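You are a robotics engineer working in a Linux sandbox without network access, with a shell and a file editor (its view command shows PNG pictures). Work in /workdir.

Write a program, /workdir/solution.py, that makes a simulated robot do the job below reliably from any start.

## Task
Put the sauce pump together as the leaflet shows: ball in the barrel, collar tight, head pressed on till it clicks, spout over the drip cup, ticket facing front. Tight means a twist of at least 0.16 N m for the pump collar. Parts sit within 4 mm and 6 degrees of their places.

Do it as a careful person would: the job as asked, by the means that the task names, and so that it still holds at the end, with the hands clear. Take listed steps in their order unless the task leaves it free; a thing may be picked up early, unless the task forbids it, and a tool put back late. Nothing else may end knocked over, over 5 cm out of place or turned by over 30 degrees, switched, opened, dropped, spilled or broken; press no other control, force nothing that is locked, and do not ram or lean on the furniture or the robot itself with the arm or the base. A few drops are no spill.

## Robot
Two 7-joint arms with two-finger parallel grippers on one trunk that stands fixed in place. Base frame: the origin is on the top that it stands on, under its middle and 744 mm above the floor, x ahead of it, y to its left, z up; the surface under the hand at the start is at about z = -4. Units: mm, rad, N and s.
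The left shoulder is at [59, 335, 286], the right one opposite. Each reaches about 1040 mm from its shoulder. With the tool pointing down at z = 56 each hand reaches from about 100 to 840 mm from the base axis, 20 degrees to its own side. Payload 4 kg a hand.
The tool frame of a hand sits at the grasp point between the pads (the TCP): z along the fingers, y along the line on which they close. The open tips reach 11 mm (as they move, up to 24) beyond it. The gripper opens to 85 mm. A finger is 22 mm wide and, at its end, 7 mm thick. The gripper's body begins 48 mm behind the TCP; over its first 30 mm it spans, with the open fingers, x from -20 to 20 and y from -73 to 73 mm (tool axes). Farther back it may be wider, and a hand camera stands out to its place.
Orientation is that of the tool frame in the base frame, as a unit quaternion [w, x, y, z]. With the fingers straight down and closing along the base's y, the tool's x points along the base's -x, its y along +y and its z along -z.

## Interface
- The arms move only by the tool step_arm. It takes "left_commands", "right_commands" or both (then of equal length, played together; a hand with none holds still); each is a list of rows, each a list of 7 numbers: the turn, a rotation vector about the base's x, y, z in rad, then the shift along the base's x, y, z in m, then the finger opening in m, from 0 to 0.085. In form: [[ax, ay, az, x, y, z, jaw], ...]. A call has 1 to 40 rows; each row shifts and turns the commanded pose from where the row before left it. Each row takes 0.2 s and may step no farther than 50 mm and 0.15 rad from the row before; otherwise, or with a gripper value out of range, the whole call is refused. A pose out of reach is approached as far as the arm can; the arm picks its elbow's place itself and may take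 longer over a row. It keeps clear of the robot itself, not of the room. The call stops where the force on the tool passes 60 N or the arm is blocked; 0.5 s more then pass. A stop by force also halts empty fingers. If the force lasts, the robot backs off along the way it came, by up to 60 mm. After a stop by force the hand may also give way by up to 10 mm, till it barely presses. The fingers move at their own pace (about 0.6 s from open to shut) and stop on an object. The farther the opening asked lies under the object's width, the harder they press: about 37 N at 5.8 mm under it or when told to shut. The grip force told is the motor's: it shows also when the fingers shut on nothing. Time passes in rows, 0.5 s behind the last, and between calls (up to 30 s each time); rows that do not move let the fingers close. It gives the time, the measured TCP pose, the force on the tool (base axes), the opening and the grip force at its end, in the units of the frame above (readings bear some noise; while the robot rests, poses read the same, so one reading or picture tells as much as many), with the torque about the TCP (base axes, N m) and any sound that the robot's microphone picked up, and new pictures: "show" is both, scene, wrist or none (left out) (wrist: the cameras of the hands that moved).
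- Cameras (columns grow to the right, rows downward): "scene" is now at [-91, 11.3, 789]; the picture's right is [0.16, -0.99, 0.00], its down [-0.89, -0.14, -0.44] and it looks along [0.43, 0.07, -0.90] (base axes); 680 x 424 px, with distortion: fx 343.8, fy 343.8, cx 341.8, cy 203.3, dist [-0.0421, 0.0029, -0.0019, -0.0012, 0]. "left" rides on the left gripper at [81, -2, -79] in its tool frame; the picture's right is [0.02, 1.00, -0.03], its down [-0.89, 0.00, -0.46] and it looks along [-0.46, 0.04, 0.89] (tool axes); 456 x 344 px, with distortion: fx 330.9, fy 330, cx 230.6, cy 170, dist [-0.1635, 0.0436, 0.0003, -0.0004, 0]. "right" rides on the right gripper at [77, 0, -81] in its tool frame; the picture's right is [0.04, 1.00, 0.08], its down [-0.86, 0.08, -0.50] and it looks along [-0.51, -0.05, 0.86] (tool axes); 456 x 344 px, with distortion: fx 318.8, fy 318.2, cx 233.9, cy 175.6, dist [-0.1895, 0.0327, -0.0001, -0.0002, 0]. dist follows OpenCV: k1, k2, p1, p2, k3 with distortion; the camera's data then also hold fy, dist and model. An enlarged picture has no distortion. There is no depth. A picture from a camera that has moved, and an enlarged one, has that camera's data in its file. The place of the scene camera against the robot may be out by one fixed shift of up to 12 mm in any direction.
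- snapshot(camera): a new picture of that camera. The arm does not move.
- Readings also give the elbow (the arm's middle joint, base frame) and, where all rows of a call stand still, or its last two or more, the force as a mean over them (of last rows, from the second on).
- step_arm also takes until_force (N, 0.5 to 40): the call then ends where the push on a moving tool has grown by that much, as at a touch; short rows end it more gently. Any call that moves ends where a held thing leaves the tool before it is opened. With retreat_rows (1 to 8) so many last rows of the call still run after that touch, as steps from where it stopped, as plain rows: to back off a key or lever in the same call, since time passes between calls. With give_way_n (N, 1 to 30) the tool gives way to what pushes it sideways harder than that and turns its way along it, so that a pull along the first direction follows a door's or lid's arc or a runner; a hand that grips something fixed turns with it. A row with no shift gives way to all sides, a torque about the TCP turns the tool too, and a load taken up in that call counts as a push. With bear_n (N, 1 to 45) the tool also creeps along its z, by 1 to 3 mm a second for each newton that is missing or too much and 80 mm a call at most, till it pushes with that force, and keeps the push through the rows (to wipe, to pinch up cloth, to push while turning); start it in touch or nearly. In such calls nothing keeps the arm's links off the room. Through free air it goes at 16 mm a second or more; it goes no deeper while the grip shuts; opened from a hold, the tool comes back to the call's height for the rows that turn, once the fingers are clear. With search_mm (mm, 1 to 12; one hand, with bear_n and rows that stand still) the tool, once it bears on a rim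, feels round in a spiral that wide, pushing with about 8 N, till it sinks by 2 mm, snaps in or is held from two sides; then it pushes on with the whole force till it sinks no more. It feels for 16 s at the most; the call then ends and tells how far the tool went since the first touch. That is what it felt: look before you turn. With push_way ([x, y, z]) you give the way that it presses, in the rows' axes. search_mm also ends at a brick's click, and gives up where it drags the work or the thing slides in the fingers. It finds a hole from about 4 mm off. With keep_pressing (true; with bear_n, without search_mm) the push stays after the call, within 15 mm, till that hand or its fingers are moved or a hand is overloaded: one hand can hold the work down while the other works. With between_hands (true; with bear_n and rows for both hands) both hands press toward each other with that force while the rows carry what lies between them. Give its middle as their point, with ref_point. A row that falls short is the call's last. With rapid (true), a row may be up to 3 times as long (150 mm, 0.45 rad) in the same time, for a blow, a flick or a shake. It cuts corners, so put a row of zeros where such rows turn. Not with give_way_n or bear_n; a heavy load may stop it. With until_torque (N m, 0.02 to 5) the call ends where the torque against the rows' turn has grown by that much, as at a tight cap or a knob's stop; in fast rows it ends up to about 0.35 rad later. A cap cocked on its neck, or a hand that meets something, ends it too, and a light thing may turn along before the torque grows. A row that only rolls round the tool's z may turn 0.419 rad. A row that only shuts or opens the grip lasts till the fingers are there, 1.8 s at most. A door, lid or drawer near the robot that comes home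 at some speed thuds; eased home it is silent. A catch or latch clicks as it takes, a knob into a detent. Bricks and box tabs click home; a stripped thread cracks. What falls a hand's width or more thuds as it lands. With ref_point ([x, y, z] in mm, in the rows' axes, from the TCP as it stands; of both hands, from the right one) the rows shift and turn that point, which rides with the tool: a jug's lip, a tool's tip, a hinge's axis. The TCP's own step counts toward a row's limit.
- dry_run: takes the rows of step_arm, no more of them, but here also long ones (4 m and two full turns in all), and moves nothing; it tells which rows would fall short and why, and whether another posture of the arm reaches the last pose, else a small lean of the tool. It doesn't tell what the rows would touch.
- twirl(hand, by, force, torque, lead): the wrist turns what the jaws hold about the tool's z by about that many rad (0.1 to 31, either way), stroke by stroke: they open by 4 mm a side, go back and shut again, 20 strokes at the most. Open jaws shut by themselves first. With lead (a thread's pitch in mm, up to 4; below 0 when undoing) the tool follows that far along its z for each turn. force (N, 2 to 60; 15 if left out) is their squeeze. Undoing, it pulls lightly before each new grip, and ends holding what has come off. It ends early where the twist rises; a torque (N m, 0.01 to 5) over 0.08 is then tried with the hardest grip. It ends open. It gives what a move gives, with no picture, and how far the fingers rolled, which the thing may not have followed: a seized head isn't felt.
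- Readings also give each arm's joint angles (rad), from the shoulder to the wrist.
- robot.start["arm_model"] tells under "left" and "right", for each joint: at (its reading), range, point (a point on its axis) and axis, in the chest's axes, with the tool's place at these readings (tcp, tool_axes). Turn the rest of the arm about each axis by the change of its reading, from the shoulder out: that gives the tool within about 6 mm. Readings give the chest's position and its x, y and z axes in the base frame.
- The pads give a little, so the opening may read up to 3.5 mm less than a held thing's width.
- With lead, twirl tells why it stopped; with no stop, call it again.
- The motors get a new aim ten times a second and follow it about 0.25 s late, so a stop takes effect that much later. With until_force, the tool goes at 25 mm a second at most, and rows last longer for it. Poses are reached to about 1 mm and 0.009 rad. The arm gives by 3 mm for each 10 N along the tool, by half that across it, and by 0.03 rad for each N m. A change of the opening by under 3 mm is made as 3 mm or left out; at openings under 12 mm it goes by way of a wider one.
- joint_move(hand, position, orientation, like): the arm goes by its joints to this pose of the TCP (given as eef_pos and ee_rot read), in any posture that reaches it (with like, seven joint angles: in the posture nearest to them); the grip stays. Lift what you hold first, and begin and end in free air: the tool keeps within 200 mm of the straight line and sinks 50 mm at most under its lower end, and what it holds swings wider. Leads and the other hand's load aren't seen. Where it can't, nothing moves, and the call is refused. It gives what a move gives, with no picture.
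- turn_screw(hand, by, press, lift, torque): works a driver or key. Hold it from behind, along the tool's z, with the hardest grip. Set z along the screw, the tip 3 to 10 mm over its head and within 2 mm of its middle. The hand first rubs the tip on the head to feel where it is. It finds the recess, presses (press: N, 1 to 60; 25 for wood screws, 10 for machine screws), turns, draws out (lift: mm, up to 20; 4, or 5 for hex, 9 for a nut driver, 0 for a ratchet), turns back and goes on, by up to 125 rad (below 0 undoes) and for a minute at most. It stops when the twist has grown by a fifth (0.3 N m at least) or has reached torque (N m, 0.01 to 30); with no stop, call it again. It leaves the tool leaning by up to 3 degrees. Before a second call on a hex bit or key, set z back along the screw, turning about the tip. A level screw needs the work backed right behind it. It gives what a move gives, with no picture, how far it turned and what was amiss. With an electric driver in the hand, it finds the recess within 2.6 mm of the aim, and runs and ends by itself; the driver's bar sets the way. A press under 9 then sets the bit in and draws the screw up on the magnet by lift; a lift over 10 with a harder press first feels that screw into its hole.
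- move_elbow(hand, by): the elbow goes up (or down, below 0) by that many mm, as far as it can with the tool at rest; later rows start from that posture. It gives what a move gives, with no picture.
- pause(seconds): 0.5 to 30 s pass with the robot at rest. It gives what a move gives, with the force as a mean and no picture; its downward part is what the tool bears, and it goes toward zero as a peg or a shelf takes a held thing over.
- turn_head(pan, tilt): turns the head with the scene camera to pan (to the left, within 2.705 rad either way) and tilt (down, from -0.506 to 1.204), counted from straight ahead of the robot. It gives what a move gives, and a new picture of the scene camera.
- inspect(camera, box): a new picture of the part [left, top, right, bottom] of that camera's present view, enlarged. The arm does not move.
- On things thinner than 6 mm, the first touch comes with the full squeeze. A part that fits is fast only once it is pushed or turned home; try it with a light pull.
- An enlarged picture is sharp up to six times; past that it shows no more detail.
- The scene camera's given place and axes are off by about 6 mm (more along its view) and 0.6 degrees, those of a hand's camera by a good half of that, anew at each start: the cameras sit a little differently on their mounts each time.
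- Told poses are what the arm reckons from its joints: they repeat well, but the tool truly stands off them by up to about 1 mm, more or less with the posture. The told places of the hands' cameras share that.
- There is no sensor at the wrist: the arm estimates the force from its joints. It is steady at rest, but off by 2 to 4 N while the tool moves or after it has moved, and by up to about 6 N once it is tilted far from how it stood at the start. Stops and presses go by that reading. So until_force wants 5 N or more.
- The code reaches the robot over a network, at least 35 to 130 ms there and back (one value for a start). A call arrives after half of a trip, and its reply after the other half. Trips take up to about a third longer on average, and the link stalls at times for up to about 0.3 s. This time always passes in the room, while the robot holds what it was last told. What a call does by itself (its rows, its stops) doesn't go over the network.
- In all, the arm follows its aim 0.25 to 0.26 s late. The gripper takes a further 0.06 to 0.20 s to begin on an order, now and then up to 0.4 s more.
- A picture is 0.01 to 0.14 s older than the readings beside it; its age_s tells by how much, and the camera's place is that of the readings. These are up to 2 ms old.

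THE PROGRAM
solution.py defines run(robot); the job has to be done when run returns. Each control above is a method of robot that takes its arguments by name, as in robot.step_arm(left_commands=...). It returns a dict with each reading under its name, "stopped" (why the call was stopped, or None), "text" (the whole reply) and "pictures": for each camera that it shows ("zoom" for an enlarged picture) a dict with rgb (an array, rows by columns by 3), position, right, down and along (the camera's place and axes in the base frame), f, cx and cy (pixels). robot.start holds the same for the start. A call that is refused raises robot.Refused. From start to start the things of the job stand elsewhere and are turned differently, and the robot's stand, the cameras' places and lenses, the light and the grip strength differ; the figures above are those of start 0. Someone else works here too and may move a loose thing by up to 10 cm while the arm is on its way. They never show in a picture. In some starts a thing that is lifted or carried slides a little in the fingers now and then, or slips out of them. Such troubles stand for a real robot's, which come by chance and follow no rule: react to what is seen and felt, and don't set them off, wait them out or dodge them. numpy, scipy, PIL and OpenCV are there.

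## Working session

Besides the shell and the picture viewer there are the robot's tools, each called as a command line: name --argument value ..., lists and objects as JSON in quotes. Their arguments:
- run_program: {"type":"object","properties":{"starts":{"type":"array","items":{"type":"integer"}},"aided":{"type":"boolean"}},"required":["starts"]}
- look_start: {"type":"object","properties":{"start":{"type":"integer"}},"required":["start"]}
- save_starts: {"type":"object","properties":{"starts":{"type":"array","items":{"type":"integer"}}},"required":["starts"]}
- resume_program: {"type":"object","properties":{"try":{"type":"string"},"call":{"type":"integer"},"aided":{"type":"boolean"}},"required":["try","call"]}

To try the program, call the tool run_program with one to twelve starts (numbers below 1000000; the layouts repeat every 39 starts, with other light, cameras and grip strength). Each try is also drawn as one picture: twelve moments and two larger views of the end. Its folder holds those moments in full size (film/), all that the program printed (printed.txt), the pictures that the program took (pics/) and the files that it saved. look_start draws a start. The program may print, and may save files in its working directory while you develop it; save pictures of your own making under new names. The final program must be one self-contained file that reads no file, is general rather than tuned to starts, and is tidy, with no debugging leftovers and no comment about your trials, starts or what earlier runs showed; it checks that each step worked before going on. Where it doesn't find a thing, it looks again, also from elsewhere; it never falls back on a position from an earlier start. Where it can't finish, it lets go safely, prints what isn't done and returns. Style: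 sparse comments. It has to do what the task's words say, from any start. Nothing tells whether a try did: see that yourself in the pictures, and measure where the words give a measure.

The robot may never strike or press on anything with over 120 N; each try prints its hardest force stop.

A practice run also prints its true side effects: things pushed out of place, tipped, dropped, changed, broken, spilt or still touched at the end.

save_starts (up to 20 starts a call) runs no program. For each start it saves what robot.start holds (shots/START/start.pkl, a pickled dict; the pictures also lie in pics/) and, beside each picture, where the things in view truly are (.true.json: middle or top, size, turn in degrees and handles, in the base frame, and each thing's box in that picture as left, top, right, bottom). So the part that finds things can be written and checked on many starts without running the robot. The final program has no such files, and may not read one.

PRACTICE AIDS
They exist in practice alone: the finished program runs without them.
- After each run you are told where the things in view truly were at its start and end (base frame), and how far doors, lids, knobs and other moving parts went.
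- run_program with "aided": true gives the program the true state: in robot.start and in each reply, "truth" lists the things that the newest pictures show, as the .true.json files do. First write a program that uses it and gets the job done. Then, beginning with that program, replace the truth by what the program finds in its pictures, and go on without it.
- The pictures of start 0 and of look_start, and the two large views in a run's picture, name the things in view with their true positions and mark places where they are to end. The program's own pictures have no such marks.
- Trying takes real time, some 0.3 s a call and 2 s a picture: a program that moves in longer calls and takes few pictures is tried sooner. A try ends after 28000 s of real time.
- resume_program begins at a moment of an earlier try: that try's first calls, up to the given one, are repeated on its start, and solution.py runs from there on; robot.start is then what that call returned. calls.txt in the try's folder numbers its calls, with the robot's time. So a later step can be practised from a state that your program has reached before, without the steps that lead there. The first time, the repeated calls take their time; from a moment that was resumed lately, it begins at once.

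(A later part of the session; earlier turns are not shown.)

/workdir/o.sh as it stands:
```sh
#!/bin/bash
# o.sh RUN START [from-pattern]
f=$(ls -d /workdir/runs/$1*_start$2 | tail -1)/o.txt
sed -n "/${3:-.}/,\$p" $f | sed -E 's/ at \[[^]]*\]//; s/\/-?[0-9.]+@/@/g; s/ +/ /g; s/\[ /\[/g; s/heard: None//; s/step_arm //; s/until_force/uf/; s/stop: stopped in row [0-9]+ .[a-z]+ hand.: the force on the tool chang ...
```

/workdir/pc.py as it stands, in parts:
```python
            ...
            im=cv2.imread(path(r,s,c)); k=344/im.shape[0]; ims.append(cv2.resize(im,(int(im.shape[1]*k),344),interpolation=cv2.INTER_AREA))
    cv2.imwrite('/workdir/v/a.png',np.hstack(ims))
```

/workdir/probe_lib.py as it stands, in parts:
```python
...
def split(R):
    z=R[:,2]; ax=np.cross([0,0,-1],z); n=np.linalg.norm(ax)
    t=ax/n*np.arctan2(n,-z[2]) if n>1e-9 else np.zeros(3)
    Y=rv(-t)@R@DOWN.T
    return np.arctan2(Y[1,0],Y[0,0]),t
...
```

run_program --starts '[94,97,92,78,79,80,83,87]' --aided true

```text
start 94: the program ran to its end; ended at 1593 s after 1235 calls; force stops 0; side effects: pump lid was dropped, not set down; picture: runs/040_start94/film.png
truly, at the start (base frame, mm): square sauce pot middle [305.0, 122.0, 42.0], turned -56.0 degrees; sauce pot lid middle [-11.0, 137.0, 6.0], turned 69.0 degrees; pump barrel middle [376.0, -289.0, 62.0], turned -131.0 degrees; pump spring middle [92.0, -159.0, 9.0], turned 142.0 degrees; pump plunger middle [286.0, -133.0, 31.0], turned 57.0 degrees; drip cup middle [155.0, -274.0, 5.0], turned -99.0 degrees; oyster sauce ticket middle [243.0, 287.0, 20.0], turned 48.0 degrees; pump collar middle [154.0, -375.0, 7.0], turned -6.0 degrees; pump head middle [251.0, -462.0, 5.0], turned -79.0 degrees;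 tasting cups carton middle [498.0, -541.0, 92.0], turned -119.0 degrees; leaflet middle [559.0, -15.0, 119.0], turned -99.0 degrees; draining board middle [326.0, -342.0, 14.0], turned -82.0 degrees
truly, at the end (base frame, mm): square sauce pot middle [304.0, -58.0, 48.0], turned -4.0 degrees; sauce pot lid middle [303.0, -59.0, 106.0], turned 86.0 degrees; pump barrel middle [303.0, -59.0, 72.0], turned 150.0 degrees; pump spring middle [284.0, -97.0, 112.0], turned 124.0 degrees; pump plunger middle [286.0, -133.0, 31.0], turned 57.0 degrees; drip cup middle [209.0, -51.0, 11.0], turned 22.0 degrees; oyster sauce ticket middle [248.0, -152.0, 22.0], turned 86.0 degrees; pump collar middle [154.0, -375.0, 7.0], turned -6.0 degrees; pump head middle [251.0, -462.0, 5.0], turned -79.0 degrees; tasting cups carton middle [498.0, -541.0, 92.0], turned -119.0 degrees; child shirts carton middle [521.0, 742.0, 90.0], turned -96.0 degrees; draining board middle [326.0, -342.0, 14.0], turned -82.0 degrees

start 97: the program ran to its end; ended at 511 s after 552 calls; force stops 0; side effects: none; picture: runs/040_start97/film.png
truly, at the start (base frame, mm): square sauce pot middle [356.0, 499.0, 46.0], turned -153.0 degrees; sauce pot lid middle [205.0, 279.0, 11.0], turned -61.0 degrees; pump barrel middle [426.0, -112.0, 65.0], turned 159.0 degrees; valve ball middle [347.0, -133.0, 9.0], turned 66.0 degrees; pump spring middle [355.0, -18.0, 14.0], turned 153.0 degrees; pump plunger middle [401.0, -21.0, 30.0], turned -53.0 degrees; drip cup middle [243.0, -65.0, 9.0], turned -54.0 degrees; oyster sauce ticket middle [185.0, 445.0, 24.0], turned 91.0 degrees; pump collar middle [144.0, -192.0, 12.0], turned 13.0 degrees; pump head middle [209.0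, -293.0, 10.0], turned 111.0 degrees; leaflet middle [524.0, 216.0, 120.0], turned -91.0 degrees; draining board middle [386.0, -129.0, 18.0], turned -91.0 degrees; tasting cups carton middle [586.0, -330.0, 102.0], turned -89.0 degrees; tasting cups carton middle [494.0, 588.0, 102.0], turned -65.0 degrees; ticket rest middle [185.0, 445.0, 4.0], turned -89.0 degrees
truly, at the end (base frame, mm): square sauce pot middle [277.0, 132.0, 52.0], turned -86.0 degrees; sauce pot lid middle [278.0, 133.0, 109.0], turned -86.0 degrees; pump barrel middle [476.0, -262.0, 12.0], turned -165.0 degrees; valve ball middle [263.0, -85.0, 3.0], turned 53.0 degrees; pump spring middle [355.0, -18.0, 14.0], turned 153.0 degrees; pump plunger middle [401.0, -21.0, 30.0], turned -53.0 degrees; drip cup middle [186.0, 124.0, 15.0], turned -58.0 degrees; oyster sauce ticket middle [238.0, 32.0, 26.0], turned -86.0 degrees; pump collar middle [144.0, -192.0, 12.0], turned 13.0 degrees; pump head middle [209.0, -293.0, 10.0], turned 111.0 degrees; tasting cups carton middle [494.0, 588.0, 102.0], turned -65.0 degrees; ticket rest middle [185.0, 445.0, 4.0], turned -89.0 degrees

start 92: the program ran to its end; ended at 754 s after 691 calls; force stops 0; side effects: none; picture: runs/040_start92/film.png
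truly, at the start (base frame, mm): square sauce pot middle [471.0, 461.0, 42.0], turned 2.0 degrees; sauce pot lid middle [327.0, 324.0, 7.0], turned -172.0 degrees; pump barrel middle [411.0, -74.0, 61.0], turned -145.0 degrees; valve ball middle [368.0, -147.0, 5.0], turned -68.0 degrees; pump spring middle [495.0, 11.0, 10.0], turned 70.0 degrees; pump plunger middle [460.0, -214.0, 1.0], turned -127.0 degrees; drip cup middle [196.0, -164.0, 5.0], turned 130.0 degrees; oyster sauce ticket middle [209.0, 407.0, 20.0], turned 87.0 degrees; pump collar middle [169.0, 29.0, 8.0], turned 36.0 degrees; pump head middle [293.0, -290.0, 6.0], turned -95.0 degrees; draining board middle [390.0, -103.0, 14.0], turned -68.0 degrees; leaflet middle [645.0, 145.0, 119.0], turned -84.0 degrees; ticket rest middle [209.0, 407.0, 0.0], turned -93.0 degrees; tasting cups carton middle [622.0, -347.0, 99.0], turned -55.0 degrees
truly, at the end (base frame, mm): square sauce pot middle [379.0, 132.0, 47.0], turned -89.0 degrees; sauce pot lid middle [379.0, 131.0, 105.0], turned -179.0 degrees; pump barrel middle [380.0, 131.0, 71.0], turned 135.0 degrees; pump spring middle [379.0, 131.0, 98.0], turned 39.0 degrees; pump plunger middle [380.0, 131.0, 147.0], turned 165.0 degrees; drip cup middle [196.0, -164.0, 5.0], turned 130.0 degrees; oyster sauce ticket middle [209.0, 407.0, 20.0], turned 87.0 degrees; pump collar middle [379.0, 131.0, 132.0], turned 32.0 degrees; pump head middle [293.0, -290.0, 6.0], turned -95.0 degrees; ticket rest middle [209.0, 407.0, 0.0], turned -93.0 degrees

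start 78: the program ran to its end; ended at 371 s after 396 calls; force stops 3, the hardest at 64 N; side effects: none; picture: runs/040_start78/film.png
truly, at the start (base frame, mm): square sauce pot middle [421.0, 352.0, 45.0], turned -25.0 degrees; sauce pot lid middle [225.0, 323.0, 10.0], turned -176.0 degrees; pump barrel middle [436.0, -41.0, 64.0], turned -121.0 degrees; valve ball middle [370.0, -92.0, 8.0], turned 73.0 degrees; pump spring middle [150.0, 214.0, 13.0], turned -60.0 degrees; pump plunger middle [396.0, -234.0, 29.0], turned -157.0 degrees; drip cup middle [205.0, -68.0, 8.0], turned -104.0 degrees; oyster sauce ticket middle [314.0, 524.0, 23.0], turned 71.0 degrees; pump collar middle [106.0, 84.0, 11.0], turned -159.0 degrees; pump head middle [284.0, -221.0, 9.0], turned -71.0 degrees; draining board middle [376.0, -82.0, 17.0], turned -90.0 degrees; leaflet middle [600.0, 99.0, 132.0], turned -100.0 degrees; tasting cups carton middle [714.0, 575.0, 92.0], turned -100.0 degrees; ticket rest middle [314.0, 524.0, 3.0], turned -109.0 degrees; tasting cups carton middle [571.0, -336.0, 92.0], turned -62.0 degrees
truly, at the end (base frame, mm): square sauce pot middle [368.0, 168.0, 51.0], turned -6.0 degrees; sauce pot lid middle [367.0, 170.0, 109.0], turned 174.0 degrees; pump barrel middle [367.0, 170.0, 75.0], turned -126.0 degrees; pump spring middle [361.0, 173.0, 148.0], turned -112.0 degrees; pump plunger middle [397.0, -235.0, 29.0], turned -156.0 degrees; drip cup middle [205.0, -68.0, 8.0], turned -104.0 degrees; oyster sauce ticket middle [314.0, 524.0, 23.0], turned 71.0 degrees; pump collar middle [106.0, 84.0, 11.0], turned -159.0 degrees; pump head middle [284.0, -221.0, 9.0], turned -71.0 degrees; ticket rest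 middle [314.0, 524.0, 3.0], turned -109.0 degrees

start 79: the program ran to its end; ended at 473 s after 496 calls; force stops 0; side effects: none; picture: runs/040_start79/film.png
truly, at the start (base frame, mm): square sauce pot middle [314.0, 216.0, 46.0], turned 136.0 degrees; sauce pot lid middle [114.0, 125.0, 8.0], turned 12.0 degrees; pump barrel middle [425.0, -206.0, 66.0], turned -109.0 degrees; valve ball middle [353.0, -202.0, 6.0], turned -14.0 degrees; pump spring middle [180.0, -37.0, 11.0], turned 175.0 degrees; pump plunger middle [474.0, -156.0, 28.0], turned 34.0 degrees; drip cup middle [168.0, -321.0, 7.0], turned -82.0 degrees; oyster sauce ticket middle [304.0, 388.0, 22.0], turned 96.0 degrees; pump collar middle [132.0, -93.0, 10.0], turned 0.0 degrees; pump head middle [356.0, -362.0, 7.0], turned -65.0 degrees; leaflet middle [524.0, 98.0, 125.0], turned -88.0 degrees; draining board middle [375.0, -206.0, 16.0], turned -86.0 degrees; tasting cups carton middle [624.0, -438.0, 96.0], turned -95.0 degrees
truly, at the end (base frame, mm): square sauce pot middle [235.0, 420.0, 54.0], turned 7.0 degrees; sauce pot lid middle [114.0, 125.0, 8.0], turned 12.0 degrees; pump barrel middle [425.0, -206.0, 66.0], turned -109.0 degrees; valve ball middle [353.0, -202.0, 6.0], turned -14.0 degrees; pump spring middle [180.0, -37.0, 11.0], turned 175.0 degrees; pump plunger middle [474.0, -156.0, 28.0], turned 34.0 degrees; drip cup middle [184.0, -145.0, 7.0], turned 168.0 degrees; oyster sauce ticket middle [301.0, 504.0, -4.0], turned 106.0 degrees; pump collar middle [132.0, -93.0, 10.0], turned 0.0 degrees; pump head middle [356.0, -362.0, 7.0], turned -65.0 degrees; ticket rest middle [304.0, 388.0, 2.0], turned -84.0 degrees; child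 shirts carton middle [467.0, 853.0, 100.0], turned -89.0 degrees; tasting cups carton middle [574.0, 461.0, 96.0], turned -91.0 degrees

start 80: the program ran to its end; ended at 444 s after 534 calls; force stops 0; side effects: none; picture: runs/040_start80/film.png
truly, at the start (base frame, mm): square sauce pot middle [347.0, 99.0, 40.0], turned -106.0 degrees; sauce pot lid middle [131.0, 195.0, 5.0], turned 149.0 degrees; pump barrel middle [427.0, -222.0, 59.0], turned -99.0 degrees; pump spring middle [115.0, -72.0, 8.0], turned 66.0 degrees; pump plunger middle [411.0, -380.0, 24.0], turned -164.0 degrees; drip cup middle [176.0, -322.0, 4.0], turned 105.0 degrees; oyster sauce ticket middle [368.0, 256.0, 18.0], turned 142.0 degrees; pump collar middle [91.0, -220.0, 6.0], turned -105.0 degrees; pump head middle [269.0, -406.0, 4.0], turned -83.0 degrees; leaflet middle [575.0, -99.0, 124.0], turned -95.0 degrees; tasting cups carton middle [549.0, -517.0, 98.0], turned -76.0 degrees; draining board middle [355.0, -243.0, 13.0], turned -124.0 degrees
truly, at the end (base frame, mm): square sauce pot middle [403.0, 134.0, 40.0], turned -82.0 degrees; sauce pot lid middle [131.0, 195.0, 5.0], turned 149.0 degrees; pump barrel middle [427.0, -222.0, 59.0], turned -99.0 degrees; valve ball middle [288.0, -265.0, 3.0], turned 107.0 degrees; pump spring middle [115.0, -72.0, 8.0], turned 66.0 degrees; pump plunger middle [411.0, -380.0, 24.0], turned -164.0 degrees; drip cup middle [222.0, -18.0, 9.0], turned 143.0 degrees; oyster sauce ticket middle [302.0, -32.0, -1.0], turned 48.0 degrees; pump collar middle [91.0, -220.0, 6.0], turned -105.0 degrees; pump head middle [269.0, -406.0, 4.0], turned -83.0 degrees; child shirts carton middle [494.0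, 789.0, 98.0], turned -93.0 degrees; tasting cups carton middle [549.0, -517.0, 98.0], turned -76.0 degrees
  return _methods._mean(a, axis=axis, dtype=dtype,
  ret = ret.dtype.type(ret / rcount)

start 83: the program ran to its end; ended at 1331 s after 1055 calls; force stops 0; side effects: none; picture: runs/040_start83/film.png
truly, at the start (base frame, mm): square sauce pot middle [415.0, 289.0, 47.0], turned -160.0 degrees; sauce pot lid middle [104.0, 170.0, 12.0], turned -126.0 degrees; pump barrel middle [460.0, -193.0, 67.0], turned 145.0 degrees; valve ball middle [380.0, -206.0, 10.0], turned 132.0 degrees; pump spring middle [485.0, -88.0, 15.0], turned -113.0 degrees; pump plunger middle [307.0, -70.0, 36.0], turned 146.0 degrees; drip cup middle [220.0, -20.0, 10.0], turned -86.0 degrees; oyster sauce ticket middle [357.0, 409.0, 25.0], turned 111.0 degrees; pump collar middle [104.0, -197.0, 13.0], turned -83.0 degrees; pump head middle [243.0, -384.0, 11.0], turned 62.0 degrees; leaflet middle [627.0, 24.0, 124.0], turned -93.0 degrees; draining board middle [399.0, -202.0, 19.0], turned -90.0 degrees; tasting cups carton middle [672.0, -385.0, 92.0], turned -89.0 degrees; tasting cups carton middle [611.0, 503.0, 92.0], turned -98.0 degrees; ticket rest middle [357.0, 409.0, 5.0], turned -69.0 degrees
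truly, at the end (base frame, mm): square sauce pot middle [374.0, 54.0, 53.0], turned 177.0 degrees; sauce pot lid middle [374.0, 55.0, 112.0], turned -93.0 degrees; pump plunger middle [373.0, 55.0, 155.0], turned 128.0 degrees; drip cup middle [281.0, 55.0, 16.0], turned -37.0 degrees; oyster sauce ticket middle [326.0, -45.0, 27.0], turned 90.0 degrees; pump collar middle [374.0, 55.0, 130.0], turned -2.0 degrees; pump head middle [332.0, 55.0, 192.0], turned -91.0 degrees; ticket rest middle [357.0, 408.0, 5.0], turned -70.0 degrees

start 87: the program ran to its end; ended at 1376 s after 1115 calls; force stops 0; side effects: none; picture: runs/040_start87/film.png
truly, at the start (base frame, mm): square sauce pot middle [366.0, 277.0, 40.0], turned -2.0 degrees; sauce pot lid middle [142.0, 156.0, 5.0], turned -61.0 degrees; pump barrel middle [419.0, -107.0, 59.0], turned -118.0 degrees; valve ball middle [341.0, -199.0, 3.0], turned -19.0 degrees; pump spring middle [381.0, -108.0, 13.0], turned 167.0 degrees; pump plunger middle [174.0, 16.0, 24.0], turned 167.0 degrees; drip cup middle [222.0, -214.0, 4.0], turned -99.0 degrees; oyster sauce ticket middle [319.0, 478.0, 18.0], turned 87.0 degrees; pump collar middle [174.0, -143.0, 6.0], turned -96.0 degrees; pump head middle [340.0, -325.0, 4.0], turned -73.0 degrees; leaflet middle [584.0, 34.0, 131.0], turned -91.0 degrees; tasting cups carton middle [628.0, -346.0, 96.0], turned -91.0 degrees; draining board middle [378.0, -152.0, 13.0], turned -95.0 degrees
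truly, at the end (base frame, mm): square sauce pot middle [353.0, 119.0, 46.0], turned 0.0 degrees; sauce pot lid middle [353.0, 119.0, 103.0], turned -90.0 degrees; pump barrel middle [354.0, 119.0, 69.0], turned -120.0 degrees; pump spring middle [355.0, 119.0, 96.0], turned -122.0 degrees; pump plunger middle [350.0, 119.0, 147.0], turned 160.0 degrees; drip cup middle [262.0, 116.0, 9.0], turned -121.0 degrees; oyster sauce ticket middle [309.0, 20.0, 20.0], turned -88.0 degrees; pump collar middle [353.0, 119.0, 121.0], turned 39.0 degrees; pump head middle [306.0, 122.0, 176.0], turned -94.0 degrees; ticket rest middle [318.0, 478.0, -1.0], turned -93.0 degrees
  return _methods._mean(a, axis=axis, dtype=dtype,
  ret = ret.dtype.type(ret / rcount)
```

```bash
cd /workdir && cat > ev.sh <<'EOF'
#!/bin/bash
for d in /workdir/runs/$1_start${2:-*}; do echo -n "${d##*start}: "; grep -E "DROP|FAIL|PRINT|left the tool" $d/o.txt | grep -v "on purpose" | sed -E 's/^\[([0-9]+)[^]]*\] /\1 /; s/DROP (\w+) \[.* ([0-9]+)\.[0-9]? *\]/DROP \1 z\2/; s/PRINT Trouble with the \w+: //; s/(FAIL \w+).*/\1/; s/ step_arm.*left the tool.*/SLIP/; s/the //g; s/there (was|is) //' | uniq -c -f1 | sed -E 's/^ *1 //; s/^ *([2-9]) /\1x /' | tr '\n' '|'; echo; done
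EOF
chmod +x ev.sh; ./ev.sh 040
```

```text
78: 178 DROP lid z115|322 DROP spring z195|2x 363 right hand met something.|384 PRINT Stopped because hands keep meeting things on their way. Not done: plunger, collar, head, cup, ticket.|
79: 133 DROP pot z237|4x 241 neither hand can get there.|277 FAIL pot|300 DROP cup z90|4x 356 cup is not seen in fingers.|423 FAIL cup|4x 461 neither hand can get there.|494 FAIL ticket|
80: 157 DROP pot z153|4x 206 no clear way for left hand.|257 FAIL pot|293 DROP cup z113|354  SLIP|354 neither hand can get there.|441 DROP ticket z174|4x 486 neither hand can get there.|516 FAIL ticket|
83: 192 DROP lid z182|243 DROP ball z149|320 DROP spring z225|450 DROP collar z264|592 DROP head z159|783 no way to grip head.|885 DROP cup z52|904 DROP ticket z302|4x 997 no way to grip ticket.|1055 FAIL ticket|
87: 252 DROP ball z113|339 DROP spring z216|464 DROP collar z152|636 DROP head z241|912 DROP cup z269|1035 DROP ticket z205|
92: 189 DROP barrel z175|328 DROP plunger z72|328 neither hand can get there.|379 no way to grip plunger.|446 DROP collar z228|4x 618 neither hand can get there.|636 FAIL collar|4x 643 neither hand can get there.|664 FAIL cup|4x 670 neither hand can get there.|688 FAIL ticket|
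94: 183 DROP lid z175|267 DROP spring z211|2x 425 spring is nowhere to be seen.|562 FAIL spring|579 DROP cup z115|742 DROP ticket z208|3x 791 ticket has turned in fingers.|
97: 206 DROP barrel z246|4x 323 neither hand can get there.|353 FAIL barrel|373 DROP cup z60|458 DROP ticket z302|
```

```bash
cd /workdir && cat > r.sh <<'EOF'
#!/bin/bash
# r.sh RUN START from to : log lines between calls
W=${W:-130} /workdir/o.sh $1 $2 | awk -v a=$3 -v b=$4 '{n=substr($1,2)+0} n>=a&&n<=b' | sed -E 's/^\[([0-9]+)[^]]*\]/\1/; s/PRINT Trouble with the /!/; s/ err \[.*//' | uniq -f1
EOF
chmod +x r.sh; echo 79; ./r.sh 040 79 134 262 | grep -v -E "m[0-9]+ \w+ -?0\.[0-2]"; echo 92; ./r.sh 040 92 590 620; echo 97; ./r.sh 040 97 207 325 | grep -v -E "m[0-9]+ \w+ -?0\.[0-2]"
```

```text
79
157 m22 pot 0.32 s0.33@0.7 l0.36@1.0 r0.28@1.0 tilt 1.8
163 m23 pot 0.47 s0.39@0.5 l0.46@1.0 r0.48@1.0 tilt 5.6
166 m24 pot 0.41 s0.34@0.5 l0.38@1.0 r0.47@1.0 tilt 2.7
172 settle s1 20cpu 3
175 m26 pot 0.54 s0.58@0.5 l0.51@1.0 r0.51@1.0 tilt 169.1
175 miss pot 398.5 -102.1 169.1
234 m32 ticket 0.93 l0.96@0.9 r0.76@0.4 tilt 91.1
238 m33 ticket 0.92 l0.95@0.9 r0.76@0.4 tilt 91.1
238 plan pot 2.2r NONE
238 plan pot 2.3r NONE
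241 m34 pot 0.53 s0.53@0.7 l0.43@0.7 r0.69@1.0 tilt 168.8
241 !pot: neither hand can get there.
241 miss pot 398.9 -99.4 168.9
250 plan pot 2.4r NONE
250 plan pot 3.3r NONE
253 m35 pot 0.53 s0.52@0.7 l0.43@0.7 r0.68@1.0 tilt 168.6
253 !pot: neither hand can get there.
253 miss pot 399.1 -98.6 168.7
262 plan pot 2.4r NONE
92
596 m71 collar 0.03 l0.07@0.4 r0.02@0.9 tilt 89.3
599 m72 collar 0.04 s-0.03@0.8 l0.25@0.7 r0.06@0.3 tilt 92.5
602 m73 collar 0.12 s0.07@0.5 l0.20@0.9 r0.04@0.7 tilt 93.6
604 settle s13 12cpu 2
606 m74 collar 0.38 l0.32@0.4 r0.42@0.6 tilt 129.3
609 settle s14 17cpu 3
612 m75 collar 0.19 s0.36@0.7 l0.12@0.8 r0.38@0.3 tilt 104.3
612 miss collar 575.8 -107.7 75.0
616 plan collar 0.7r NONE
618 m76 collar 0.24 l0.32@0.8 r0.14@0.5 tilt 72.7
618 !collar: neither hand can get there.
618 miss collar 575.8 -107.7 75.0
97
232 m28 barrel 0.30 s0.19@0.5 l0.46@0.3 r0.61@0.4 tilt 2.0
241 m31 barrel 0.72 s0.83@0.9 l0.66@1.0 tilt 86.3
241 miss barrel 490.3 -120.7 86.3
319 m36 ball 0.61 s0.47@0.3 r0.58@1.0 tilt 0.0
322 m37 ball 0.69 r0.64@0.7 tilt 0.0
322 plan barrel 1.1r NONE
322 plan barrel 1.8r NONE
323 m38 barrel 0.69 l0.67@1.0 tilt 86.1
323 !barrel: neither hand can get there.
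323 miss barrel 489.9 -120.6 86.1
```

```bash
cd /workdir && cat > fl.py <<'EOF'
# last film frames, cropped
import sys,glob,cv2,numpy as np
ims=[]
for a in sys.argv[1:]:
    r,s,*k=a.split(':'); f=sorted(glob.glob(f'/workdir/runs/{r}_start{s}/film/*.png'))[int(k[0]) if k else -1]
    im=cv2.imread(f); h,w=im.shape[:2]; im=cv2.resize(im[int(h*.15):int(h*.85),int(w*.17):int(w*.83)],(560,370)); cv2.putText(im,a,(4,16),0,0.55,(0,255,255),1); ims.append(im)
if len(ims)%2: ims.append(ims[0]*0)
cv2.imwrite('/workdir/v/a.png',np.vstack([np.hstack(ims[k:k+2]) for k in range(0,len(ims),2)]))
EOF
python3 fl.py 040:79 040:92 040:97 040:80
```

```text
(no output)
```

View /workdir/v/a.png

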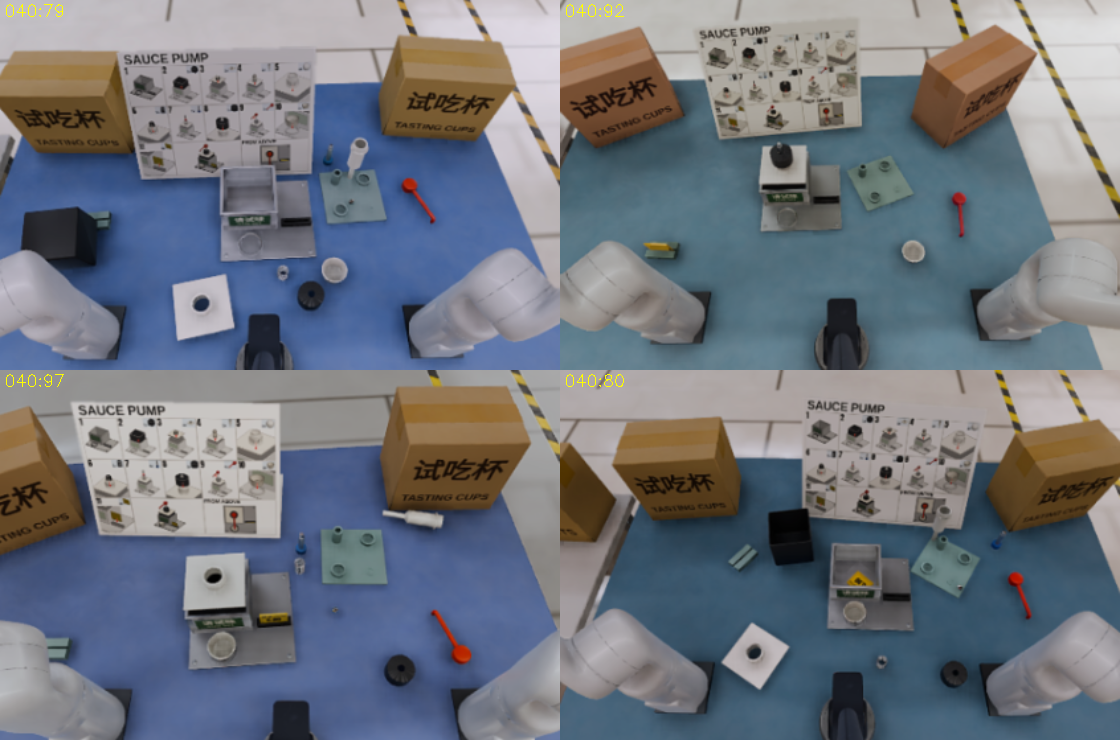

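```bash
cd /workdir && echo 78; W=170 ./r.sh 040 78 322 366; echo 87; ./r.sh 040 87 637 900 | grep -E "miss|snap|GAP|!|plan|slide" | tail -22; ./r.sh 040 87 637 900 | grep push | sed -E 's/.*push //' | tr '\n' ' ' | cut -c1-1300
```

```text
78
322 DROP spring [369.9 166.4 195.4]
322 !spring: dropped on purpose.
328 miss spring 0.0 0.0 0.0
328 STEP plunger
328 miss plunger 402.1 -123.8 0.2
332 plan plunger 0.3r right cost 2.3 grip 1.2 tilt 12 roll 1.3
338 m35 plunger 0.61 s0.57@0.9 l0.57@1.0 r0.63@1.0 tilt 0.1
340 right {'uf': 8.0} pos [396.0, -232.0, 53.0] F [-0.6, 0.1, 0.4] open 25.6 stop: 
348 m36 plunger 0.46 s0.60@0.3 l0.45@0.7 r0.45@0.8 tilt 3.3
348 slide [1.4 -0.3 -2.5] [0.3 3. -0.4]
353 m37 plunger 0.43 s0.57@0.1 l0.42@0.6 r0.42@0.6 tilt 10.1
356 m38 plunger 0.40 s0.52@0.1 l0.38@0.6 r0.41@0.6 tilt 10.1
356 slide [1.5 0.4 -9.6] [-0.3 10.1 0.6]
361 m39 plunger 0.47 s0.00@0.0 l0.46@0.3 r0.47@0.5 tilt 6.4
361 slide [-1.6 0.2 -7.2] [-0.8 5.9 2. ]
363 right {} pos [360.0, 181.3, 197.3] F [0.2, -1.0, 1.8] open 10.8 stop: stopped in row 2 (right hand): the force on the tool passed its limit 
363 !plunger: the right hand met something.
87
683 plan head 1.3r NONE
683 plan head 1.2r NONE
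736 miss head 351.6 -187.6 112.1
738 plan head 0.4r NONE
738 plan head 0.1r left cost 34.9 grip 1.4 tilt 0 roll 1.7
749 plan head 0.0r NONE
807 miss head 244.5 -189.5 171.7
809 plan head 0.9r NONE
809 plan head 0.1r right cost 19.2 grip 7.4 tilt 24 roll 0.4
815 plan head 0.7r NONE
815 plan head 0.1r right cost 18.2 grip 3.6 tilt 12 roll 0.5
822 plan head 0.7r NONE
822 plan head 0.1r right cost 17.0 grip 3.7 tilt 24 roll 0.4
833 plan head 0.0r right cost 4.3 grip 0.4 tilt 15 roll -0.4
841 miss head 170.6 -177.8 121.1
843 plan head 0.0r right cost 3.6 grip 0.4 tilt 4 roll -0.2
859 slide [-0.8 -0.1 -0.4] [0.2 0. -0.3]
861 GAP 7.31660243529376
880 miss head 0.3 3.2 1.3
894 right {} pos [353.1, 118.9, 219.0] F [2.7, -0.1, 15.4] open 0.0 stop: heard: snap
900 miss head 0.7 0.1 0.6
900 miss cup 331.4 -5.1 0.1
[0.3 -0.4 12.3] [-0.2 1.2 2.4] [0.2 -0.2 12.2] [0.6 0.8 5.2] [0.1 -0. 12.1] [0. -0.5 8. ] [-0. -0. 11.] [0.7 -0.2 8.3] [0.3 0.1 10.8] [0.4 0. 10. ] [-0.2 0.7 10.4] [0.9 -0.6 12. ] [-0. 0.6 10.1] [-0.1 -1. 13.7] [-0.3 0.5 9.7] [0.4 -1.2 14.7] [0.1 0.3 9.3] [-0.7 -0.6 16.9] [0.1 0.2 9. ] [0.8 -0.3 18.7] [-0.2 0.2 9.4] [1.8 -1.2 3.9] [-0.4 0.4 9.3] [2.1 -1.3 5.4] [-0.1 0.2 9.3] [1.2 -0.7 6.9] [0.8 -0.2 9. ] [1.7 -0.7 10. ] [0.1 0. 9.1] [2. -1.2 12.1] [0.1 0.2 9.1] [1.5 -1.4 15.1] [0.4 0.3 9. ] [2.1 -1.5 16.8] [0.1 0.1 8.9] [3. -0.5 19.3] [-0.3 0.1 5.2] [2.7 -0.1 15.4] 
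```

```bash
cd /workdir && grep -h "left the tool" runs/0[234]*/o.txt | grep -v PRINT | sed -E 's/.*pos (\[[^]]*\]).*row ([0-9]+).*/\1 r\2/' | tr '\n' ' '; echo; echo 87; ./r.sh 040 87 912 1115 | grep -E "miss|TOUCH|!|plan.*cost|slide|DROP" | cut -c1-100; echo 94;  ./r.sh 040 94 743 1235 | grep -E "miss|!|plan.*cost|slide" | cut -c1-80 | head -30; python3 fl.py 040:87 040:94
```

```text
[400.8, -37.9, 138.0] r5 [214.9, 145.8, 185.2] r8 [289.2, -72.8, 284.5] r8 [229.4, 346.0, 67.0] r4 [378.0, 179.2, 188.1] r7 [235.7, -80.7, 52.3] r10 [367.7, 75.4, 239.3] r14 [227.3, -260.0, 64.7] r5 [57.0, 140.2, 29.7] r6 [219.6, -251.3, 182.0] r5 [462.2, 229.8, 142.5] r5 [479.1, 291.9, 143.9] r5 [382.0, -412.7, 224.2] r9 [418.1, 109.6, 296.6] r13 [670.3, 355.1, 86.6] r5 [342.1, 397.5, 140.8] r5 [314.8, -280.0, 271.7] r11 [218.3, -143.9, 161.8] r4 
87
912 DROP cup [245.6 113.5 269.3]
912 !cup: dropped on purpose.
948 miss cup 198.1 -4.3 76.8
949 plan cup 2.1r left cost 41.5 grip 5.3 tilt 24 roll -1.3
961 plan cup 4.1r right cost 18.0 grip 1.4 tilt 12 roll 0.1
964 left {'uf': 6.0} pos [229.5, -186.4, 16.3] F [-0.2, -2.0, 2.8] open 45.6 TOUCH 
997 miss cup 303.8 -5.1 0.2
998 plan cup 29.9r right cost 15.9 grip 5.8 tilt 36 roll -0.4
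1013 slide [0.1 -0.3 -1.1] [0.2 -0.6 -0.5]
1015 right {'uf': 6.0} pos [255.4, 116.4, 32.2] F [1.4, 2.5, -0.1] open 49.2 TOUCH 
1019 miss cup 1.4 0.1 0.4
1019 miss ticket 456.8 0.6 175.1
1019 plan ticket 0.0r left cost 2.4 grip 0.4 tilt 1 roll 1.0
1035 DROP ticket [319.3 478.7 205.2]
1035 !ticket: dropped on purpose.
1080 miss ticket 436.4 -1.8 175.2
1080 plan ticket 0.2r left cost 10.2 grip 3.2 tilt 25 roll 0.9
1099 slide [-0.8 0. 0.5] [0.1 -0.3 -0.1]
1103 slide [0.3 0. -0. ] [-0.1 0.1 0.1]
1105 left {'uf': 6.0} pos [309.0, 13.4, 53.6] F [-0.3, -1.1, 2.9] open 3.6 TOUCH 
1110 miss ticket 0.7 0.3 0.3
94
771 miss ticket 479.6 -49.0 106.4
774 plan ticket 0.0r left cost 22.4 grip 21.6 tilt 46 roll 1.4
785 plan ticket 0.4r left cost 10.5 grip 0.4 tilt 0 roll 0.6
791 slide [28.9 0. -29.8] [129.2 0.3 125. ]
791 !ticket: the ticket has turned in the fingers.
797 slide [0.7 -0.2 -0.9] [0.3 -0. 0.2]
811 miss ticket 380.5 -43.1 94.0
814 plan ticket 0.0r right cost 32.4 grip 14.1 tilt 24 roll 1.1
823 plan ticket 0.1r right cost 36.3 grip 15.9 tilt 24 roll 1.1
833 plan ticket 0.4r right cost 10.2 grip 0.4 tilt 11 roll 0.7
838 slide [-0.8 0.2 -0. ] [-0.1 0.3 0. ]
872 miss ticket 282.5 -48.8 89.6
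875 plan ticket 0.0r right cost 22.9 grip 21.6 tilt 46 roll -1.4
886 plan ticket 0.3r right cost 10.0 grip 0.4 tilt 0 roll 0.4
892 slide [-30.5 0.2 -29.4] [-127.1 -0.3 125.9]
892 !ticket: the ticket has turned in the fingers.
893 plan ticket 0.0r right cost 13.5 grip 10.4 tilt 0 roll -0.3
899 slide [-0. -0.2 0.1] [-0.1 0.1 0.2]
906 miss ticket 439.6 -44.2 143.1
908 plan ticket 0.0r left cost 34.4 grip 17.4 tilt 36 roll 0.7
918 plan ticket 0.0r left cost 35.5 grip 15.5 tilt 24 roll 0.7
928 plan ticket 0.6r left cost 13.7 grip 1.3 tilt 16 roll 2.3
933 slide [-0.3 0.4 -0.4] [-0.3 -0.2 -0.2]
947 miss ticket 437.3 -11.6 133.1
950 plan ticket 0.3r left cost 12.4 grip 1.3 tilt 29 roll 2.1
963 plan ticket 0.0r left cost 10.7 grip 10.3 tilt 0 roll 1.0
976 plan ticket 0.0r left cost 10.7 grip 10.3 tilt 0 roll 1.0
1013 plan ticket 0.1r left cost 41.8 grip 16.6 tilt 24 roll -2.4
1025 plan ticket 0.4r left cost 10.2 grip 0.4 tilt 11 roll 0.8
1031 slide [-0. 0.1 1.3] [0. -1.8 0.3]
```

View /workdir/v/a.png

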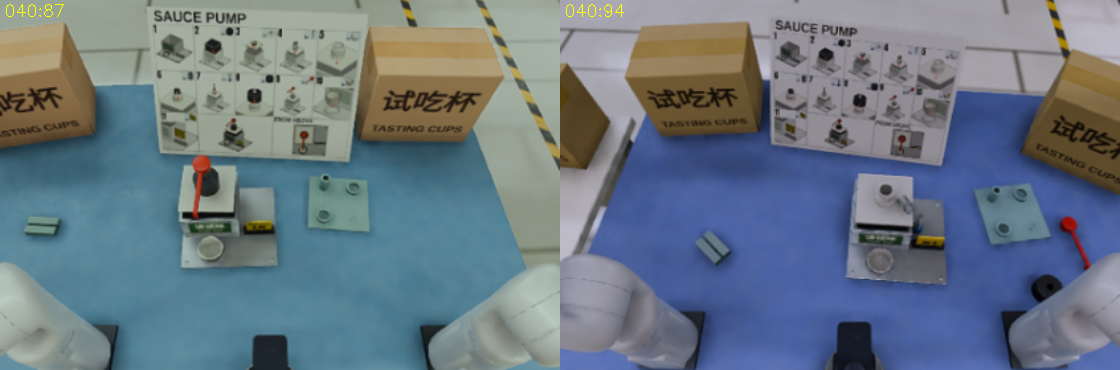

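```bash
cd /workdir && echo 80; ./r.sh 040 80 175 210 | cut -c1-110; ./r.sh 040 80 320 400 | grep -v -E "m[0-9]+ \w+ -?0\.[0-2]" | cut -c1-110 | head -14; echo 79; ./r.sh 040 79 325 366 | cut -c1-110; echo 92;  ./r.sh 040 92 320 380 | grep -v -E "m[0-9]+ \w+ -?0\.[0-2]"| cut -c1-110 | tail -12; ls runs/040_start80/state_* | sed 's/.*state_//' | tr '\n' ' '
```

```text
80
181 m25 pot 0.85 s0.86@1.0 l0.83@1.0 r0.91@0.9 tilt 0.2
181 miss pot 178.6 -5.1 9.0
190 plan pot 0.1r left cost 2.3 grip 0.4 tilt 0 roll 0.7
196 m26 pot 0.83 s0.90@0.9 l0.78@0.9 r0.88@0.8 tilt 0.6
198 left {'uf': 8.0} pos [410.0, 87.0, 93.0] F [0.4, -2.6, 2.3] open 16.8 stop: 
201 DRY left hand would fall short: row 5, 6, 7, 8 (row 5: joint 1 at its end (1 is at the shoulder); short by
202 DRY left hand would fall short: row 6, 7, 8, 9, 11 (row 6: joint 1 at its end (1 is at the shoulder); shor
203 DRY left hand would fall short: row 7, 8, 9, 10, 12 (row 7: joint 1 at its end (1 is at the shoulder); sho
204 DRY left hand would fall short: row 8, 9, 10, 11, 15 (row 8: joint 1 at its end (1 is at the shoulder); sh
206 !pot: there is no clear way for the left hand.
208 DRY left hand would fall short: row 1, 2, 3, 4, 5, 6, 7, 8, 9, 10, 11, 12 (row 1: joint 1 at its end (1 is
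209 DRY left hand would fall short: row 1, 2, 3, 4, 5, 6, 7, 8, 9, 10, 11, 12, 13 (row 1: joint 1, 6 at its en
210 DRY left hand would fall short: row 1, 2, 3, 4, 5, 6, 7, 8, 9, 10, 11, 12, 13, 14 (row 1: joint 1, 6 at it
320 m34 cup 0.40 s0.48@1.0 l0.44@1.0 r0.38@1.0 tilt 2.7
325 m35 cup 0.42 s0.42@0.5 l0.50@1.0 r0.37@1.0 tilt 5.0
328 m36 cup 0.87 s0.94@0.5 l0.92@1.0 r0.84@1.0 tilt 179.9
331 m37 cup 0.44 s0.54@0.6 l0.73@0.6 r0.21@0.6 tilt 175.4
331 miss cup 127.2 -23.8 179.9
343 plan cup 7.4r NONE
343 plan cup 0.7r left cost 71.8 grip 12.1 tilt 55 roll 1.7
348 m38 cup 0.84 l0.85@1.0 r0.84@0.9 tilt 179.4
350 left {'uf': 8.0} pos [217.4, -143.7, 27.9] F [-0.2, -0.2, 3.0] open 58.4 stop: 
352 plan cup 2.8r left cost 9.8 grip 8.5 tilt 46 roll -0.6
354 left {} pos [218.3, -143.9, 161.8] F [1.3, 0.0, 2.6] open 38.4 stop: stopped in row 4 (left hand): the hel
354 !cup: neither hand can get there.
379 m40 cup 0.80 s0.86@1.0 l0.71@1.0 r0.86@1.0 tilt 0.1
382 m41 cup 0.60 s0.61@0.8 l0.58@0.7 r0.58@0.7 tilt 1.8
79
327 m41 cup 0.28 s0.68@0.8 l-0.01@0.7 r0.64@0.7 tilt 0.5
327 miss cup 188.1 -5.3 0.3
337 plan cup 0.6r left cost 3.5 grip 1.3 tilt 12 roll 1.2
344 m42 cup 0.76 l0.75@0.9 r0.82@0.9 tilt 0.4
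346 left {'uf': 8.0} pos [180.8, -145.1, 26.6] F [-1.0, -0.3, 0.6] open 68.1 stop: 
353 m43 cup 0.22 s0.00@0.0 l0.08@0.8 r0.48@0.7 tilt 0.5
356 m44 cup 0.19 s0.00@0.0 l0.09@0.8 r0.41@0.7 tilt 0.4
356 !cup: the cup is not seen in the fingers.
361 m45 cup 0.21 s0.00@0.0 l0.08@0.8 r0.47@0.7 tilt 0.6
364 m46 cup 0.19 s0.00@0.0 l0.09@0.8 r0.41@0.7 tilt 0.9
364 !cup: the cup is not seen in the fingers.
92
352 m37 plunger 0.53 s0.52@1.0 l0.76@0.7 r0.52@1.0 tilt 104.0
355 settle s1 18cpu 3
358 m38 plunger 0.51 s0.51@1.0 l0.69@0.8 r0.48@1.0 tilt 104.2
358 miss plunger 334.6 -184.9 104.0
362 plan plunger 1.5r NONE
362 plan plunger 1.4r NONE
365 m39 plunger 0.51 s0.53@1.0 l0.68@0.8 r0.47@1.0 tilt 104.0
369 right {'uf': 6.0} pos [404.9, -170.2, 34.5] F [1.2, -2.0, 1.2] open 0.0 TOUCH 
370 right {'bear_n': 6.0} pos [403.7, -170.3, 34.5] F [1.1, -1.5, 4.2] open 0.0 stop: 
379 m40 plunger 0.51 s0.52@1.0 l0.72@0.8 r0.47@1.0 tilt 104.2
379 !plunger: there was no way to grip the plunger.
379 miss plunger 334.9 -182.5 104.2
133.pkl 158.pkl 207.pkl 225.pkl 251.pkl 266.pkl 294.pkl 355.pkl 413.pkl 415.pkl 442.pkl 486.pkl 496.pkl 506.pkl cup.pkl pot.pkl ticket.pkl 
```

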